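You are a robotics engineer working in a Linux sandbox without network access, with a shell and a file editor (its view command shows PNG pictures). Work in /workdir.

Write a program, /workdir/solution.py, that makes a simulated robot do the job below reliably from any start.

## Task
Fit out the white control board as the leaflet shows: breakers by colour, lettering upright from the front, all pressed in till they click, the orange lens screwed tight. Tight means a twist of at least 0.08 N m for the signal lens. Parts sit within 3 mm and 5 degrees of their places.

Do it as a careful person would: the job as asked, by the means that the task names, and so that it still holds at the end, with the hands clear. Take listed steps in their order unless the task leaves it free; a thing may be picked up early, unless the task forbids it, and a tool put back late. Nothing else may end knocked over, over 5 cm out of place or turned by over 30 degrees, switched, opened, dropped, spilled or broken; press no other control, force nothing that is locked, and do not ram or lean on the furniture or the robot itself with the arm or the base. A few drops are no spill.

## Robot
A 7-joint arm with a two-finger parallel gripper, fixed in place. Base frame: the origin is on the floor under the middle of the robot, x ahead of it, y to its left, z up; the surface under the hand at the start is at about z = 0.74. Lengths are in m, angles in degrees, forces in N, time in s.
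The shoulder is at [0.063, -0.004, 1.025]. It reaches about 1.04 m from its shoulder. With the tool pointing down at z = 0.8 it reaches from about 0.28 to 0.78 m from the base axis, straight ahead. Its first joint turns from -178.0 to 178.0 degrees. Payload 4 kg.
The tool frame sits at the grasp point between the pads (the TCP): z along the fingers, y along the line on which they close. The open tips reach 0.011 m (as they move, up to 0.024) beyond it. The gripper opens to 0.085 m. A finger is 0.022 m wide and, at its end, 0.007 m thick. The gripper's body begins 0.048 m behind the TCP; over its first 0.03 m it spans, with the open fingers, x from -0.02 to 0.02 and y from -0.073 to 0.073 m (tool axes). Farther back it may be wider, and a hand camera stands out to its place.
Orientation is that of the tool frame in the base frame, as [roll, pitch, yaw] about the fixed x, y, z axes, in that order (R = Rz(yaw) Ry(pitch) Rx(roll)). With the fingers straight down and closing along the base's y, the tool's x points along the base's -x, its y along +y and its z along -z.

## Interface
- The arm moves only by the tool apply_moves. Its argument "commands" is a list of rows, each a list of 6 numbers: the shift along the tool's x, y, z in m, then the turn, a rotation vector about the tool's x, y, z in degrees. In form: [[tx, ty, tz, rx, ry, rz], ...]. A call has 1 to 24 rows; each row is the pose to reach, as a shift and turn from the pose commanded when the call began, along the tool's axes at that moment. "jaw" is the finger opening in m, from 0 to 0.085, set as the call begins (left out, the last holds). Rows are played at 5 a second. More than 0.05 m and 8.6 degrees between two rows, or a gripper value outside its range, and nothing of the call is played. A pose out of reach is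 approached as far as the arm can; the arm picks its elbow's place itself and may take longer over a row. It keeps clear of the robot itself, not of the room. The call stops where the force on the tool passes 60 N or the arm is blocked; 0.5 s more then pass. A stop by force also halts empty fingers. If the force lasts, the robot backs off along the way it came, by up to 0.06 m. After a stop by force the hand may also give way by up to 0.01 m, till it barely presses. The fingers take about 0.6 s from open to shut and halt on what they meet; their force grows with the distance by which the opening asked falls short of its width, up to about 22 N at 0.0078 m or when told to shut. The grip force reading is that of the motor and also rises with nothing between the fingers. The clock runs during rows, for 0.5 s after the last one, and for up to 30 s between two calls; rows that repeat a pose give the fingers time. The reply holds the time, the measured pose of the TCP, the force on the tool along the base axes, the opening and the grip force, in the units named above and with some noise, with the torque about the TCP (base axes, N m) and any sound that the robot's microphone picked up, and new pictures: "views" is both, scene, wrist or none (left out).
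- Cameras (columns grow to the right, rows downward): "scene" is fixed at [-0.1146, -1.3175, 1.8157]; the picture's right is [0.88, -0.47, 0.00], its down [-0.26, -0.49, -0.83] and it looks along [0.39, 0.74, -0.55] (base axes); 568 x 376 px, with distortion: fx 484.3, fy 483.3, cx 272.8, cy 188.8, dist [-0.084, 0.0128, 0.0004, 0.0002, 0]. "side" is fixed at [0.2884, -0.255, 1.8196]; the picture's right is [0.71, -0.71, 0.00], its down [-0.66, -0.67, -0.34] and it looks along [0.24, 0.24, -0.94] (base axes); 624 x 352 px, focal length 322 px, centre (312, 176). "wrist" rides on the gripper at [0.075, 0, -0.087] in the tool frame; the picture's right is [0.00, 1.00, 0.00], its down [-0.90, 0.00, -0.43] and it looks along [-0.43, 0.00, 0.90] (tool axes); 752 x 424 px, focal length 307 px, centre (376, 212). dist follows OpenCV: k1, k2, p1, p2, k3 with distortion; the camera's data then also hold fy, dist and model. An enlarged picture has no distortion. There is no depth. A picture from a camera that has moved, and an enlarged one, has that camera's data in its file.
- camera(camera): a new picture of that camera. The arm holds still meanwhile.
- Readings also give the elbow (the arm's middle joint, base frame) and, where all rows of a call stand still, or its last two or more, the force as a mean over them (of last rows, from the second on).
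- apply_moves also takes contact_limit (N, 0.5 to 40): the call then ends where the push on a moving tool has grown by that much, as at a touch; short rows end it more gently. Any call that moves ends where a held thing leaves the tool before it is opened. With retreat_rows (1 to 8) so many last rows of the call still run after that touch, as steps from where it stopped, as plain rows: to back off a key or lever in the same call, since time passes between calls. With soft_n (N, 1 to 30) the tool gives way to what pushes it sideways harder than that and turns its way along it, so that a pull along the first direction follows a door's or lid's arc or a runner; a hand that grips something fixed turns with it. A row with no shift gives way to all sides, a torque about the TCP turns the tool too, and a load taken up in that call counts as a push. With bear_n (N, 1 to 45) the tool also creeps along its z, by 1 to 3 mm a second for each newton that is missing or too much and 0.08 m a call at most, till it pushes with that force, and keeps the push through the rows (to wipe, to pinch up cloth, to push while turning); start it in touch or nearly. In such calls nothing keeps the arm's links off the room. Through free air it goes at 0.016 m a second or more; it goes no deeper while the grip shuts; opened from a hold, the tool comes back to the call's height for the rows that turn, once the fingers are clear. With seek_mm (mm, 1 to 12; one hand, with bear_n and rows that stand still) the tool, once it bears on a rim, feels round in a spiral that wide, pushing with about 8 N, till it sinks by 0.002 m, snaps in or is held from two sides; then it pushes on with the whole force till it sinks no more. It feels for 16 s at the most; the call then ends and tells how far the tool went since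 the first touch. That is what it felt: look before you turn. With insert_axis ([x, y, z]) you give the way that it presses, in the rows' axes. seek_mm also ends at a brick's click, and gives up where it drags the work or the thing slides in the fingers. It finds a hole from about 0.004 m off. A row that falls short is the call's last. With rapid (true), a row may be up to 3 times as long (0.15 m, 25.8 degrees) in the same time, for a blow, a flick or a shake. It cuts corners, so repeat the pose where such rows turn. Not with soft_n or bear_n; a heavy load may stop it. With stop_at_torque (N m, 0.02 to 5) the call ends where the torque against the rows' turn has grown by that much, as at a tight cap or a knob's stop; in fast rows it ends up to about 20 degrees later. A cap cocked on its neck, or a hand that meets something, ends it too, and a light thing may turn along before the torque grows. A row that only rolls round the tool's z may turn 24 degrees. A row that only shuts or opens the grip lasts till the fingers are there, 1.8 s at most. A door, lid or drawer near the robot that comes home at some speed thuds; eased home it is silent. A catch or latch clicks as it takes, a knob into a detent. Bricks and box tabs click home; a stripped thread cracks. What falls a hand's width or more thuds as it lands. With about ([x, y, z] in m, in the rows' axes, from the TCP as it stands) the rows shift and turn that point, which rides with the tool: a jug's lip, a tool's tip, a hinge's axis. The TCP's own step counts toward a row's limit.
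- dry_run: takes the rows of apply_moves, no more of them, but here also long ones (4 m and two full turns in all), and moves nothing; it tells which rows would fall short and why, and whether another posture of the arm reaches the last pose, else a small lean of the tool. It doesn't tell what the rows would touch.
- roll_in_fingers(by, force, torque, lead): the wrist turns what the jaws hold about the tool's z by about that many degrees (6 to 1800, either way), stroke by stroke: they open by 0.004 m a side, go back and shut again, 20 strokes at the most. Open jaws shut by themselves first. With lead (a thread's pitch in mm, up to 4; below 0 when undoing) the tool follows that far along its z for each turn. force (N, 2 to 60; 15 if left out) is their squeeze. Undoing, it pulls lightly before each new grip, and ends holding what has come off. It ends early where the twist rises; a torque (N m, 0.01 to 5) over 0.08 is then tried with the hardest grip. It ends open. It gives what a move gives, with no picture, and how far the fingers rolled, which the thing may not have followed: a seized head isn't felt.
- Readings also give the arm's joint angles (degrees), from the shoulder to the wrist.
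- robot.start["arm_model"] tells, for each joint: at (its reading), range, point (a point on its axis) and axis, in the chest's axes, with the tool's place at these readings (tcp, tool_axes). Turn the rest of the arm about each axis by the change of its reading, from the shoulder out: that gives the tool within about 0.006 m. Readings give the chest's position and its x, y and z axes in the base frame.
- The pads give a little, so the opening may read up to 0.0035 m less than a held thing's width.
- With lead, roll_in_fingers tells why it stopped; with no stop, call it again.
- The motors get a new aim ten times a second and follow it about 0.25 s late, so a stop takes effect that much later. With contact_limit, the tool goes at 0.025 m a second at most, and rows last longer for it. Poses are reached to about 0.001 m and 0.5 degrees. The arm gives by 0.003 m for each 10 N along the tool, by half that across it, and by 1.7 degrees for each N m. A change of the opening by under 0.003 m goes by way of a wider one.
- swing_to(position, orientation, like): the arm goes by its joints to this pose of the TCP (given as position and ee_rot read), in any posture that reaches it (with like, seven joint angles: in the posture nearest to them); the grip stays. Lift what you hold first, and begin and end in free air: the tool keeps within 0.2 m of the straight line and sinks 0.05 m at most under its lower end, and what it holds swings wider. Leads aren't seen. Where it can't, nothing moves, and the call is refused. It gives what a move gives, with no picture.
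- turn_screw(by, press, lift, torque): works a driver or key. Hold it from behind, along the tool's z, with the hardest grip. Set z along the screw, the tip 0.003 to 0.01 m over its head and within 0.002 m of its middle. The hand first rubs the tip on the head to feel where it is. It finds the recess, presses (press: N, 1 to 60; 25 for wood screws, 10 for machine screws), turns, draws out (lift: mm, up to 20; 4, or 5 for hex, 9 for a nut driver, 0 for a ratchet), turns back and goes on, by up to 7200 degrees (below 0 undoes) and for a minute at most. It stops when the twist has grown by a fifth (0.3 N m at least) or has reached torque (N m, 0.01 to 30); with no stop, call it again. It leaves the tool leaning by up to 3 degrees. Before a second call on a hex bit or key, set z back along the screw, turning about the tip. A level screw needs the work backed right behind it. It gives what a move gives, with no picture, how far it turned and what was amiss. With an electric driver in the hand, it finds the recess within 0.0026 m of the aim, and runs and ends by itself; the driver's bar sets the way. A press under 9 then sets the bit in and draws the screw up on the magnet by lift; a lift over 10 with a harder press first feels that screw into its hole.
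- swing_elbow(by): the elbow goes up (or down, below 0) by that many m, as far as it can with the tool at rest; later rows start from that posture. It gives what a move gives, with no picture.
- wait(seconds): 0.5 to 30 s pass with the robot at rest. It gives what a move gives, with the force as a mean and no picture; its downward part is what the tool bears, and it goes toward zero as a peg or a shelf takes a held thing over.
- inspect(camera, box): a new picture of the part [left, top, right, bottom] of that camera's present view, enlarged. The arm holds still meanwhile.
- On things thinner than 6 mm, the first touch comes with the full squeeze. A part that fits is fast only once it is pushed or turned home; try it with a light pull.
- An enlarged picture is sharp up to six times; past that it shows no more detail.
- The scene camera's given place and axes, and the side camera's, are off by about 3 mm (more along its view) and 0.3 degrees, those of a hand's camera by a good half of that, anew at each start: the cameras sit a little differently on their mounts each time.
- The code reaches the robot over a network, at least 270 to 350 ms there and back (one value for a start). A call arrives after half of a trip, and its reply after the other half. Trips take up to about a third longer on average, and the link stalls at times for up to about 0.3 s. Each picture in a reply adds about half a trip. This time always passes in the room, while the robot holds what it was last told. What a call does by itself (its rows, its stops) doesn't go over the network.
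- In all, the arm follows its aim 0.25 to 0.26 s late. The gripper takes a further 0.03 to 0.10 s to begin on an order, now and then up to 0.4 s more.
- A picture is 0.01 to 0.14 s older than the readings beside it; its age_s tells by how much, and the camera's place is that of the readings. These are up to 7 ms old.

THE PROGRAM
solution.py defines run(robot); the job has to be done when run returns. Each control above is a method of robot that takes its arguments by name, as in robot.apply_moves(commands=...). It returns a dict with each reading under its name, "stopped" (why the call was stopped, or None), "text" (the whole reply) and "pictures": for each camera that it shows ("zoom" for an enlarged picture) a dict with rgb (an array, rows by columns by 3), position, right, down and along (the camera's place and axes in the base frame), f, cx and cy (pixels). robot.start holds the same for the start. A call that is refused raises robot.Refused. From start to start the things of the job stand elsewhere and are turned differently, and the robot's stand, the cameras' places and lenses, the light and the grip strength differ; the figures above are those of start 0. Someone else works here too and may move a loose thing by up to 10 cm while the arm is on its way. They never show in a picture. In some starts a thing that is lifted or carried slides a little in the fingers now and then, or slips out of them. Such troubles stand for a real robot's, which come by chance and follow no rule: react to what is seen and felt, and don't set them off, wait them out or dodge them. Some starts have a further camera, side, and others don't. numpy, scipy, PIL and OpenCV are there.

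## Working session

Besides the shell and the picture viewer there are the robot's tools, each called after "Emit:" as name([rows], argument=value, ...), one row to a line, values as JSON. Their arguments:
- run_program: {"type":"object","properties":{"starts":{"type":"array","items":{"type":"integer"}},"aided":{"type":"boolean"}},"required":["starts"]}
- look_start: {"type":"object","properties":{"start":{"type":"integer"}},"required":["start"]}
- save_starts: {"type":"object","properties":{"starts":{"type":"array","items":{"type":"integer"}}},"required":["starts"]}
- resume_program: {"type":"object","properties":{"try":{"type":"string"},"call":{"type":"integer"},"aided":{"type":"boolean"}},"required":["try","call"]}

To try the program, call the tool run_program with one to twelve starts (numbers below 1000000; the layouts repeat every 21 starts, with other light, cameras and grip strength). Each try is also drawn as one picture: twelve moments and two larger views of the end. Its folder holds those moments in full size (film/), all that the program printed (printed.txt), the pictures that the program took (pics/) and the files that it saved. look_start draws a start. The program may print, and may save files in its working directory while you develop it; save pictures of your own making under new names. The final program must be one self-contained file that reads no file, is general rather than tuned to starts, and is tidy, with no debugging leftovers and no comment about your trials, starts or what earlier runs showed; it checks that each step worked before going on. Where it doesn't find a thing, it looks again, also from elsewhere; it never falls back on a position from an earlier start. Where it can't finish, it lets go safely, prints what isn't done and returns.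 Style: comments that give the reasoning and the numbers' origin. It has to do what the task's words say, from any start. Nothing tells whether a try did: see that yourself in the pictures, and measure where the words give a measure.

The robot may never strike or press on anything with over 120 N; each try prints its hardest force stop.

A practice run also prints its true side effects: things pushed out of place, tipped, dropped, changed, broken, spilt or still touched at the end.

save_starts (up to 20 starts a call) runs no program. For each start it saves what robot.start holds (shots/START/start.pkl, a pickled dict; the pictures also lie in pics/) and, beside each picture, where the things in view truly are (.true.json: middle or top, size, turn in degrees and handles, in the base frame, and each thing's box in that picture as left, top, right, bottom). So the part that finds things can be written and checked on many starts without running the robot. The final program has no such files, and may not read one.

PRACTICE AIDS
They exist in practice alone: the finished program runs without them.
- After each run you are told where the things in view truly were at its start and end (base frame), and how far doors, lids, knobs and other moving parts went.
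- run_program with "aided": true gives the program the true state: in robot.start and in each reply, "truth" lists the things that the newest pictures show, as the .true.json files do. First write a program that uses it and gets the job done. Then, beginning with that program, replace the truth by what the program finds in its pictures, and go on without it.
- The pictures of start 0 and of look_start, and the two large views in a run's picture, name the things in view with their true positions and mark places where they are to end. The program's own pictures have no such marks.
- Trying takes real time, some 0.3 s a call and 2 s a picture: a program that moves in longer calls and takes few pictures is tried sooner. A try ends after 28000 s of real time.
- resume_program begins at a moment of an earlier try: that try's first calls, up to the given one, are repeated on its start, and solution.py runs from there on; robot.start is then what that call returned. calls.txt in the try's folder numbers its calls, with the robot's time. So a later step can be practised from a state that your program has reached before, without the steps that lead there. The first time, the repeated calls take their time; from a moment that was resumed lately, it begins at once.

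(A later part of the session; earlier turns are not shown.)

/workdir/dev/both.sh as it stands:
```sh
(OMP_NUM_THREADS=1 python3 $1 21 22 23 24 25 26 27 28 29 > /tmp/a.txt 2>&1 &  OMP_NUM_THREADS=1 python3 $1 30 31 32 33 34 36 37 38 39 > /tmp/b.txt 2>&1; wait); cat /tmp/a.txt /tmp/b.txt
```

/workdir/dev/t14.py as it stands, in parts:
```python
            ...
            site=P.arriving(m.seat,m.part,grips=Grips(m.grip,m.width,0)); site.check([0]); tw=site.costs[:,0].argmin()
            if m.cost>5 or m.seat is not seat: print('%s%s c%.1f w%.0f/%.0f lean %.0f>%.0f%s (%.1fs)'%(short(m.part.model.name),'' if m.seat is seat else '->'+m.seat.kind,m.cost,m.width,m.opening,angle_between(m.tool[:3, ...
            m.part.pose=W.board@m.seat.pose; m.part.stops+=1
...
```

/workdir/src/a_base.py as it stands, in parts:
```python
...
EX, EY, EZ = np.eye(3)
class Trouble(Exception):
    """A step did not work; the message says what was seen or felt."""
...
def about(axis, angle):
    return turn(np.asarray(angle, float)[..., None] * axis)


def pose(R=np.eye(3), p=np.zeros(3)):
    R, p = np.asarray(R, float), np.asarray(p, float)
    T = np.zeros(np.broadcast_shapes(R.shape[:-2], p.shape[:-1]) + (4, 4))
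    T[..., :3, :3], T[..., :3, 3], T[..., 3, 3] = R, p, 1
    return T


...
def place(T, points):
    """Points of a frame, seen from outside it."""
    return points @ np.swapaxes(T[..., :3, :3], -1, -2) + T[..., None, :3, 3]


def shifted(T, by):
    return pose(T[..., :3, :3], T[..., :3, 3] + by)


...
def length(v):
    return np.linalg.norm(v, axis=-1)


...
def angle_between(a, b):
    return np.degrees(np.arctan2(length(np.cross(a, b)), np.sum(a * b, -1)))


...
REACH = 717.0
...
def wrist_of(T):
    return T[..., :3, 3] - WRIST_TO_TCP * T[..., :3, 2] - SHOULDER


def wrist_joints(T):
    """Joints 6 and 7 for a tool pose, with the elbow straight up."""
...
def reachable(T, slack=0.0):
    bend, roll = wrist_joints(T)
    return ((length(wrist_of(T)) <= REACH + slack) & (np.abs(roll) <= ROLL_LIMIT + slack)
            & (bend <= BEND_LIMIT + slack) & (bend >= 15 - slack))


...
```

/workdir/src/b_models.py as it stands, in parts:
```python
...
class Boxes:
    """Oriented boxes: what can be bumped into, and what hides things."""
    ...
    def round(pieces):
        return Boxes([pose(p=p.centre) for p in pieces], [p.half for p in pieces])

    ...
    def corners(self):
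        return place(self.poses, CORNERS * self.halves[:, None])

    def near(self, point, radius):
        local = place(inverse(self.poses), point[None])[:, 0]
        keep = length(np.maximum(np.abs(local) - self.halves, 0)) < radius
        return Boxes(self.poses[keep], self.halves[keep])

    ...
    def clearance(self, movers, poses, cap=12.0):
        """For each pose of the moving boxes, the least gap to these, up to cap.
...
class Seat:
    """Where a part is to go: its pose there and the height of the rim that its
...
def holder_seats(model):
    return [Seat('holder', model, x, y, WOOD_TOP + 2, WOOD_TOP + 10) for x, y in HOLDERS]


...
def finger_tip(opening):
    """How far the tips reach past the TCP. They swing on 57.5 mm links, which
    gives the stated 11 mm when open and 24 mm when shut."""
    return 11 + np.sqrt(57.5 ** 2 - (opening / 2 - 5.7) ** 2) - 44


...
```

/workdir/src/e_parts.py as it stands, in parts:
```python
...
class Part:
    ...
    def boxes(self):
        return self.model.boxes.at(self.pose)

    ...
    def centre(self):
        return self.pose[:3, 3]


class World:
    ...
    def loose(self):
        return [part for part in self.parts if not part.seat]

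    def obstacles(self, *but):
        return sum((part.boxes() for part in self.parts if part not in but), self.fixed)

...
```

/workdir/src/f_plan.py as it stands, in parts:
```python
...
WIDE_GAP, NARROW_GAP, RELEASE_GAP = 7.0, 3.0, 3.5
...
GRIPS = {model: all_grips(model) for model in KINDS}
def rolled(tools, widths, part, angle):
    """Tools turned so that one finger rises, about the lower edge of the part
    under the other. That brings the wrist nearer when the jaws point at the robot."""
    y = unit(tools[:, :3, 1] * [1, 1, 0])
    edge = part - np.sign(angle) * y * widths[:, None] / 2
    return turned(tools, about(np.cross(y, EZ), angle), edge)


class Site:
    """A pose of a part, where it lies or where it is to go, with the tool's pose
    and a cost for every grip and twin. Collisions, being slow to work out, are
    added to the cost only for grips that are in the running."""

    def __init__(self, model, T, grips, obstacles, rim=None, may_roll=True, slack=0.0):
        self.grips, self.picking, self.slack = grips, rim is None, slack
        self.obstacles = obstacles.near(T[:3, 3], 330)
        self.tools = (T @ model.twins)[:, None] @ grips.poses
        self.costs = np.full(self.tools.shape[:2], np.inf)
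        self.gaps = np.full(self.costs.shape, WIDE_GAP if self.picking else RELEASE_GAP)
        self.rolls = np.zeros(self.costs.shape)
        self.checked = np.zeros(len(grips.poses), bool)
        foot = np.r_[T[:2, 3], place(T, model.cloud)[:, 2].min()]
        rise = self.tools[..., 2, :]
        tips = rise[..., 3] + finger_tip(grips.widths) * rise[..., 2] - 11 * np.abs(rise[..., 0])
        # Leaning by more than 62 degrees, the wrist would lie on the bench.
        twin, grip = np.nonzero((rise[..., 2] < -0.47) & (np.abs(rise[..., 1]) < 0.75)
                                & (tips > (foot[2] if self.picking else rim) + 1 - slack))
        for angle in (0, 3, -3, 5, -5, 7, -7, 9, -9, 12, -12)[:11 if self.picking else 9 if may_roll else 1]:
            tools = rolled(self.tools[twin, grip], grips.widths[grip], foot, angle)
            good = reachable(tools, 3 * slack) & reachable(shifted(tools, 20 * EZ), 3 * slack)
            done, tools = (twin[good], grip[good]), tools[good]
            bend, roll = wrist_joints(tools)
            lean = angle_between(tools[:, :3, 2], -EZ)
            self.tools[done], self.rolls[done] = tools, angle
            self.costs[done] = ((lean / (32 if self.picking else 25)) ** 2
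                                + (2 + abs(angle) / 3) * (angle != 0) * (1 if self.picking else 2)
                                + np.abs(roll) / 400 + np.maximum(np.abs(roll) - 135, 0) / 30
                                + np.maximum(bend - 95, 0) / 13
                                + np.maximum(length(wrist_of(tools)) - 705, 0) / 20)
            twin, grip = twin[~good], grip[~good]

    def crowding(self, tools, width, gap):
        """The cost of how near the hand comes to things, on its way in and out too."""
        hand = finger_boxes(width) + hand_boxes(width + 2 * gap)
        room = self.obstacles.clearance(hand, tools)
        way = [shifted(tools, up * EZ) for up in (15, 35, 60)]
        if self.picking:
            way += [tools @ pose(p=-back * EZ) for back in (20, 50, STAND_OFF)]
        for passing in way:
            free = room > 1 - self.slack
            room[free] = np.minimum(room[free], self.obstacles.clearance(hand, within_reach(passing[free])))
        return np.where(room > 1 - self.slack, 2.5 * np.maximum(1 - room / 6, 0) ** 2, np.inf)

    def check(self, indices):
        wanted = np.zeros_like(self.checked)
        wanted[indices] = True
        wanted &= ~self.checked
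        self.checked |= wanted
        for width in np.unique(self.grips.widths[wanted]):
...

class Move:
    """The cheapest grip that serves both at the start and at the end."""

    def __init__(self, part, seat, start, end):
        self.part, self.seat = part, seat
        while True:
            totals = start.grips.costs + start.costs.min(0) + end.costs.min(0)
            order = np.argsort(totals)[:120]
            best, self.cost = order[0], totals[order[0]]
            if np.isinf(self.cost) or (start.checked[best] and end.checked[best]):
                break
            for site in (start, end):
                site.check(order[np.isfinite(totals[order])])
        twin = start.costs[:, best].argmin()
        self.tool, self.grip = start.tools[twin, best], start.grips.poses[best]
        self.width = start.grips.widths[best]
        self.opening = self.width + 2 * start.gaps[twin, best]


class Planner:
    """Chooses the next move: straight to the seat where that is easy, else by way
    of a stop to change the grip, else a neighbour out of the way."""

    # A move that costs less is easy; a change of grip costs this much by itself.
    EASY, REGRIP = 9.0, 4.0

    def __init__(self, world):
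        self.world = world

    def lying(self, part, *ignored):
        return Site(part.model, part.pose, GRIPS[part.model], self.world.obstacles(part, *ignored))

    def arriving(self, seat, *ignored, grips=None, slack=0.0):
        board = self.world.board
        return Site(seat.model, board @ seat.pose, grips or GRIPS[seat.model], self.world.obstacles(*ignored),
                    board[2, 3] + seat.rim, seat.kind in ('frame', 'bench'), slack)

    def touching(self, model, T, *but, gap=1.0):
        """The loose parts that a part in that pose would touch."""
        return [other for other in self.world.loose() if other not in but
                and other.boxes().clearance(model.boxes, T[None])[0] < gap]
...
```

```bash
cd /workdir && python3 - <<'E'
p='src/f_plan.py'; s=open(p).read()
a=s.index("class Site:"); b=s.index("    def crowding(")
s=s[:a]+'''class Site:
    """A pose of a part, where it lies (no seat) or where it is to go, with the
    tool's pose and a cost for every grip and twin. Collisions, being slow to work
    out, are added to the cost only for grips that are in the running.
    With slack, a part already in the hand may use up the margins."""

    def __init__(self, model, T, grips, obstacles, seat=None, slack=0.0):
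        self.grips, self.picking, self.slack = grips, seat is None, slack
        self.obstacles = obstacles.near(T[:3, 3], 330)
        self.tools = (T @ model.twins)[:, None] @ grips.poses
        self.costs = np.full(self.tools.shape[:2], np.inf)
        self.gaps = np.full(self.costs.shape, WIDE_GAP if self.picking else RELEASE_GAP)
        self.checked = np.zeros(len(grips.poses), bool)
        foot = np.r_[T[:2, 3], (model.cloud @ T[2, :3]).min() + T[2, 3]]
        rise = self.tools[..., 2, :]
        tips = rise[..., 3] + finger_tip(grips.widths) * rise[..., 2] - 11 * np.abs(rise[..., 0])
        # Leaning by more than 62 degrees, the wrist would lie on the bench.
        twin, grip = np.nonzero((rise[..., 2] < -0.47) & (np.abs(rise[..., 1]) < 0.75)
                                & (tips > foot[2] + (seat.rim - seat.foot if seat else 0) + 1 - slack))
        # Lean and roll do most harm where a part has to be threaded into something.
        easy = self.picking or seat.kind == 'bench'
        most_roll = 12 if easy else 9 if seat.kind == 'frame' else 0
        for angle in [0] + [side * size for size in (3, 5, 7, 9, 12) if size <= most_roll for side in (1, -1)]:
            tools = self.tools[twin, grip]
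            if angle:
                tools = rolled(tools, grips.widths[grip], foot, angle)
            stretch = np.maximum(length(wrist_of(tools)), length(wrist_of(shifted(tools, 20 * EZ))))
            good = stretch <= REACH + 3 * slack
            good[good] = reachable(tools[good], 3 * slack)
            done, tools = (twin[good], grip[good]), tools[good]
            bend, roll = wrist_joints(tools)
            self.tools[done] = tools
            self.costs[done] = ((angle_between(tools[:, :3, 2], -EZ) / (40 if easy else 24)) ** 2
                                + (2 + abs(angle) / 3) * (angle != 0) * (1 if easy else 2)
                                + np.abs(roll) / 400 + np.maximum(np.abs(roll) - 135, 0) / 30
                                + np.maximum(bend - 95, 0) / 13 + np.maximum(stretch[good] - 705, 0) / 20)
            # A degree of roll gains 5.4 mm at the most.
            left = ~good & (stretch > REACH) & (stretch < REACH + 5.4 * (most_roll + abs(angle)))
            twin, grip = twin[left], grip[left]
            if not len(twin):
                break

'''+s[b:]
a=s.index("class Move:")
s=s[:a]+'''class Move:
    """The cheapest grip that serves both at the start and at the end. Its cost
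    is infinite if there is none under the limit."""

    def __init__(self, part, seat, start, end, limit=np.inf):
        self.part, self.seat = part, seat
        while True:
            totals = start.grips.costs + start.costs.min(0) + end.costs.min(0)
            totals[totals >= limit] = np.inf
            order = np.argsort(totals)[:120]
            best, self.cost = order[0], totals[order[0]]
            if not self or (start.checked[best] and end.checked[best]):
                break
            for site in (start, end):
                site.check(order[np.isfinite(totals[order])])
        twin = start.costs[:, best].argmin()
        self.tool, self.grip = start.tools[twin, best], start.grips.poses[best]
        self.width = start.grips.widths[best]
        self.opening = self.width + 2 * start.gaps[twin, best]

    def __bool__(self):
        return bool(np.isfinite(self.cost))


class Planner:
    """Chooses the next move: straight to the seat where that is easy, else by way
    of a stop to change the grip, else a neighbour out of the way."""

    # A plain move costs about 2, and one that costs under 9 is still easy.
    PLAIN, EASY, REGRIP = 2.0, 9.0, 2.5

    def __init__(self, world):
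        self.world = world

    def lying(self, part, *ignored):
        return Site(part.model, part.pose, GRIPS[part.model], self.world.obstacles(part, *ignored))

    def arriving(self, seat, *ignored, grips=None, slack=0.0):
        return Site(seat.model, self.world.board @ seat.pose, grips or GRIPS[seat.model],
                    self.world.obstacles(*ignored), seat, slack)

    def touching(self, model, T, *but, gap=1.0):
        """The loose parts that a part in that pose would come so near to."""
        return [other for other in self.world.loose() if other not in but
                and other.boxes().clearance(model.boxes, T[None], gap)[0] < gap]

    def carried(self, part):
        """The parts that lean or lie on this one: they touch it, and are more
        askew or well above it."""
        def askew(T):
            return np.degrees(np.arccos(min(np.abs(T[2, :3]).max(), 1)))

        return [other for other in self.touching(part.model, part.pose, part, gap=2.5)
                if askew(other.pose) > max(askew(part.pose), 20) and other.model in BREAKERS
                or other.centre[2] > part.centre[2] + 15 and askew(other.pose) > 5]

    def free_holders(self, model, near, *but):
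        seats = holder_seats(model) if model in BREAKERS else []
        poses = [self.world.board @ seat.pose for seat in seats]
        return [(seat, length(T[:3, 3] - near) / 400) for seat, T in zip(seats, poses)
                if not self.touching(model, T, *but, gap=4)]

    def stops(self, model, near, *but):
        """Free places to set a part down in, as (seat, cost), the cheapest first:
        empty holders, the wood beside the plate, the table in front of it."""
        spots = np.array([(x, side * y, WOOD_TOP) for x in (10, 50, 90, 130)
                          for y in (240, 290, 340) for side in (1, -1)]
                         + [(x, y, TABLE_TOP) for x in (-170, -210) for y in range(-300, 301, 100)])
        points = place(self.world.board, spots)
        others = sum((part.boxes() for part in self.world.parts if part not in but), Boxes())
        marks = np.r_[others.corners().reshape(-1, 3), others.poses[:, :3, 3]]
        room = length((points[:, None] - marks)[..., :2]).min(1, initial=999)
        costs = np.maximum(70 - room, 0) / 15 + length(points - near) / 400
        costs[(room < length(model.half[:2]) + 15) | (length(points[:, :2]) < 380)] = np.inf
        found = self.free_holders(model, near, *but)
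        for index in np.argsort(costs)[:3]:
            x, y, z = spots[index]
            for side in SIDES[:(2 if model.is_round else 4) if len(model.twins) > 1 else None]:
                upright, level = side[2, 2] > 0.5, abs(side[2, 2]) > 0.5
                # Tall ways to stand are shaky, a breaker's blade most of all; the lens rolls.
                shaky = 1.5 * max(np.ptp(model.cloud @ side[2]) / (2 * model.half.min()) - 1.3, 0)
                shaky += 9 * (model in BREAKERS and upright) + 6 * (model.is_round and not upright)
                found += [(Seat('bench', model, x, y, z, z, about(EZ, yaw) @ side), costs[index] + shaky)
                          for yaw in range(0, 360 // len(model.twins) if level else 360, 30)]
        return sorted((entry for entry in found if np.isfinite(entry[1])), key=lambda entry: entry[1])

    def by_a_stop(self, part, start, ends, limit):
        """The first leg of the cheapest way by a stop to one of the ends, which
        are (site, further cost). It bears the cost of the whole way."""
        best = None
        for stop, cost in self.stops(part.model, part.centre, part):
            cost += self.REGRIP
            if cost + 2 * self.PLAIN > limit:
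                break
            first = Move(part, stop, start, self.arriving(stop, part), limit - cost - self.PLAIN)
            if first:
                first.cost += cost
                again = self.lying(Part(part.model, self.world.board @ stop.pose, []), part)
                first.cost += min(Move(part, stop, again, end, limit - first.cost - more).cost + more
                                  for end, more in ends)
                if first:
                    best, limit = first, first.cost
        return best

    def way(self, part, seat):
        """The best first move that gets this part on its way to the seat, or None."""
        start, end = self.lying(part), self.arriving(seat, part)
        direct = Move(part, seat, start, end)
        # Each stop that the part has made raises the bar for another.
        limit = direct.cost - 3 * part.stops
        if limit < self.EASY:
            return direct
        if not Move(part, seat, start, start):
            return None
        move = self.by_a_stop(part, start, [(end, 0.0)], limit) or direct
        if not move:
            # Between its neighbours a breaker goes in only from above, so one
            # that lies badly is first turned round and then stood in a holder.
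            holders = sorted(self.free_holders(part.model, part.centre, part), key=lambda entry: entry[1])
            ends = [(self.arriving(holder, part), cost) for holder, cost in holders[::3]]
            move = ends and self.by_a_stop(part, start, ends, np.inf)
        return move

    def aside(self, part):
        """The cheapest move that takes a part to a free place, or None."""
        start, best, limit = self.lying(part), None, np.inf
        if not Move(part, None, start, start):
            return None
        for stop, cost in self.stops(part.model, part.centre):
            # A breaker left lying would have to be stood up later.
            cost += 6 * (part.model in BREAKERS and stop.kind == 'bench')
            move = cost + self.PLAIN < limit and Move(part, stop, start, self.arriving(stop, part), limit - cost)
            if move:
                best, limit = move, move.cost + cost
        return best

    def next_move(self, seat):
        parts = [part for part in self.world.loose() if part.model is seat.model]
        home = self.world.board @ seat.pose
        blockers = self.touching(seat.model, home)
        if not blockers:
            # Parts that stand straight and clear of others go first.
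            parts.sort(key=lambda part: (part.stops == 0, round(1 - part.pose[2, 2], 2)
                                         + length(part.centre - home[:3, 3]) / 1000))
            for part in parts:
                move = not self.carried(part) and self.way(part, seat)
                if move:
                    return move
            blockers = [other for part in parts for other in self.carried(part)]
            for gap, (model, T) in itertools.product((12, 45), [(p.model, p.pose) for p in parts] + [(seat.model, home)]):
                blockers += self.touching(model, T, *parts, *blockers, gap=gap)
        for other in blockers:
            move = self.way(other, seat) if other in parts else self.aside(other)
            if move:
                return move
        for part in parts if not self.touching(seat.model, home) else ():
            move = self.way(part, seat)
            if move:
                return move
        raise Trouble('no grip reaches it')
'''
open(p,'w').write(s)
E
cd dev; sed -i "s/' roll%d'%site.rolls\[tw,0\] if site.rolls\[tw,0\] else ''/' g%.1f'%GRIPS[m.part.model].costs[np.abs(GRIPS[m.part.model].poses-m.grip).sum((1,2)).argmin()]/" t14.py; bash both.sh t14.py
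```

```text
21 0: total 4.2
22 1: com c10.8 w56/70 lean 0>7 g0.9 (5.0s) | con c10.7 w70/84 lean 45>45 g4.3 (2.0s) | O c12.6 w30/44 lean 38>53 g5.1 (3.5s) | total 13.8
23 2: reg->bench c12.3 w44/58 lean 36>52 g3.6 (3.6s) | total 8.3
24 3: G->holder c8.1 w30/44 lean 8>45 g3.5 (0.4s) | total 5.0
25 4: O c12.7 w30/36 lean 53>37 g5.6 (2.8s) | total 6.9
26 5: O c15.2 w30/44 lean 30>60 g5.1 (2.9s) | Y->bench c16.8 w30/44 lean 0>0 g2.2 (8.5s) | Y->holder c15.2 w30/44 lean 60>30 g4.9 (3.6s) | total 19.1
27 6: reg->bench c9.8 w44/58 lean 23>45 g2.9 (3.3s) | rad c5.8 w44/58 lean 22>30 g2.3 (0.1s) | con c9.6 w34/48 lean 45>45 g3.8 (1.2s) | O->bench c18.1 w26/40 lean 0>0 g3.2 (4.5s) | O c10.5 w30/44 lean 60>30 g4.9 (0.0s) | G->holder c7.4 w30/44 lean 19>37 g2.3 (0.8s) | total 13.7
28 7: reg c8.3 w32/46 lean 30>45 g3.2 (0.1s) | rad c12.3 w44/58 lean 25>30 g2.3 (2.9s) | con c7.7 w34/48 lean 37>38 g2.8 (0.1s) | O c5.7 w30/44 lean 18>30 g2.7 (1.2s) | O c12.6 w30/44 lean 38>52 g5.1 (3.6s) | total 11.0
29 8: len c5.7 w32/46 lean 30>30 g2.9 (0.2s) | con c8.7 w70/84 lean 31>38 g4.2 (0.1s) | Y->bench c18.1 w30/44 lean 8>7 g2.6 (6.7s) | Y->holder c15.3 w30/44 lean 60>30 g4.9 (3.3s) | Y->holder c15.9 w30/44 lean 60>30 g4.9 (3.0s) | total 16.6
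30 9: rad->bench c9.5 w70/84 lean 30>30 g2.5 (2.1s) | con c9.0 w34/48 lean 30>30 g4.7 (1.4s) | O c12.5 w30/44 lean 45>45 g5.6 (3.5s) | total 10.6
31 10: con c9.3 w34/48 lean 40>45 g3.8 (1.1s) | total 5.0
32 11: con c7.2 w70/84 lean 30>30 g3.9 (0.2s) | total 3.9
33 12: O c13.6 w30/44 lean 60>53 g3.4 (2.0s) | total 5.7
34 13: com c7.6 w56/70 lean 12>0 g0.9 (0.2s) | Y->bench c18.7 w26/40 lean 0>0 g3.3 (6.9s) | Y->holder c15.2 w30/44 lean 60>30 g4.9 (3.6s) | total 15.6
36 15: reg c12.7 w32/46 lean 45>45 g3.2 (2.5s) | rad c7.0 w44/58 lean 30>37 g2.8 (0.2s) | con c5.2 w70/84 lean 22>22 g3.5 (0.2s) | O c6.8 w30/44 lean 25>30 g2.7 (0.5s) | total 7.2
37 16: com->bench c12.9 w56/70 lean 25>23 g1.2 (2.6s) | Y->bench c17.0 w30/44 lean 0>0 g2.2 (8.5s) | Y->holder c15.2 w30/44 lean 60>30 g4.9 (3.8s) | total 19.5
38 17: total 4.8
39 18: reg->bench c7.9 w44/58 lean 22>23 g2.4 (2.3s) | O c12.4 w30/44 lean 53>37 g5.6 (2.3s) | total 8.3
```

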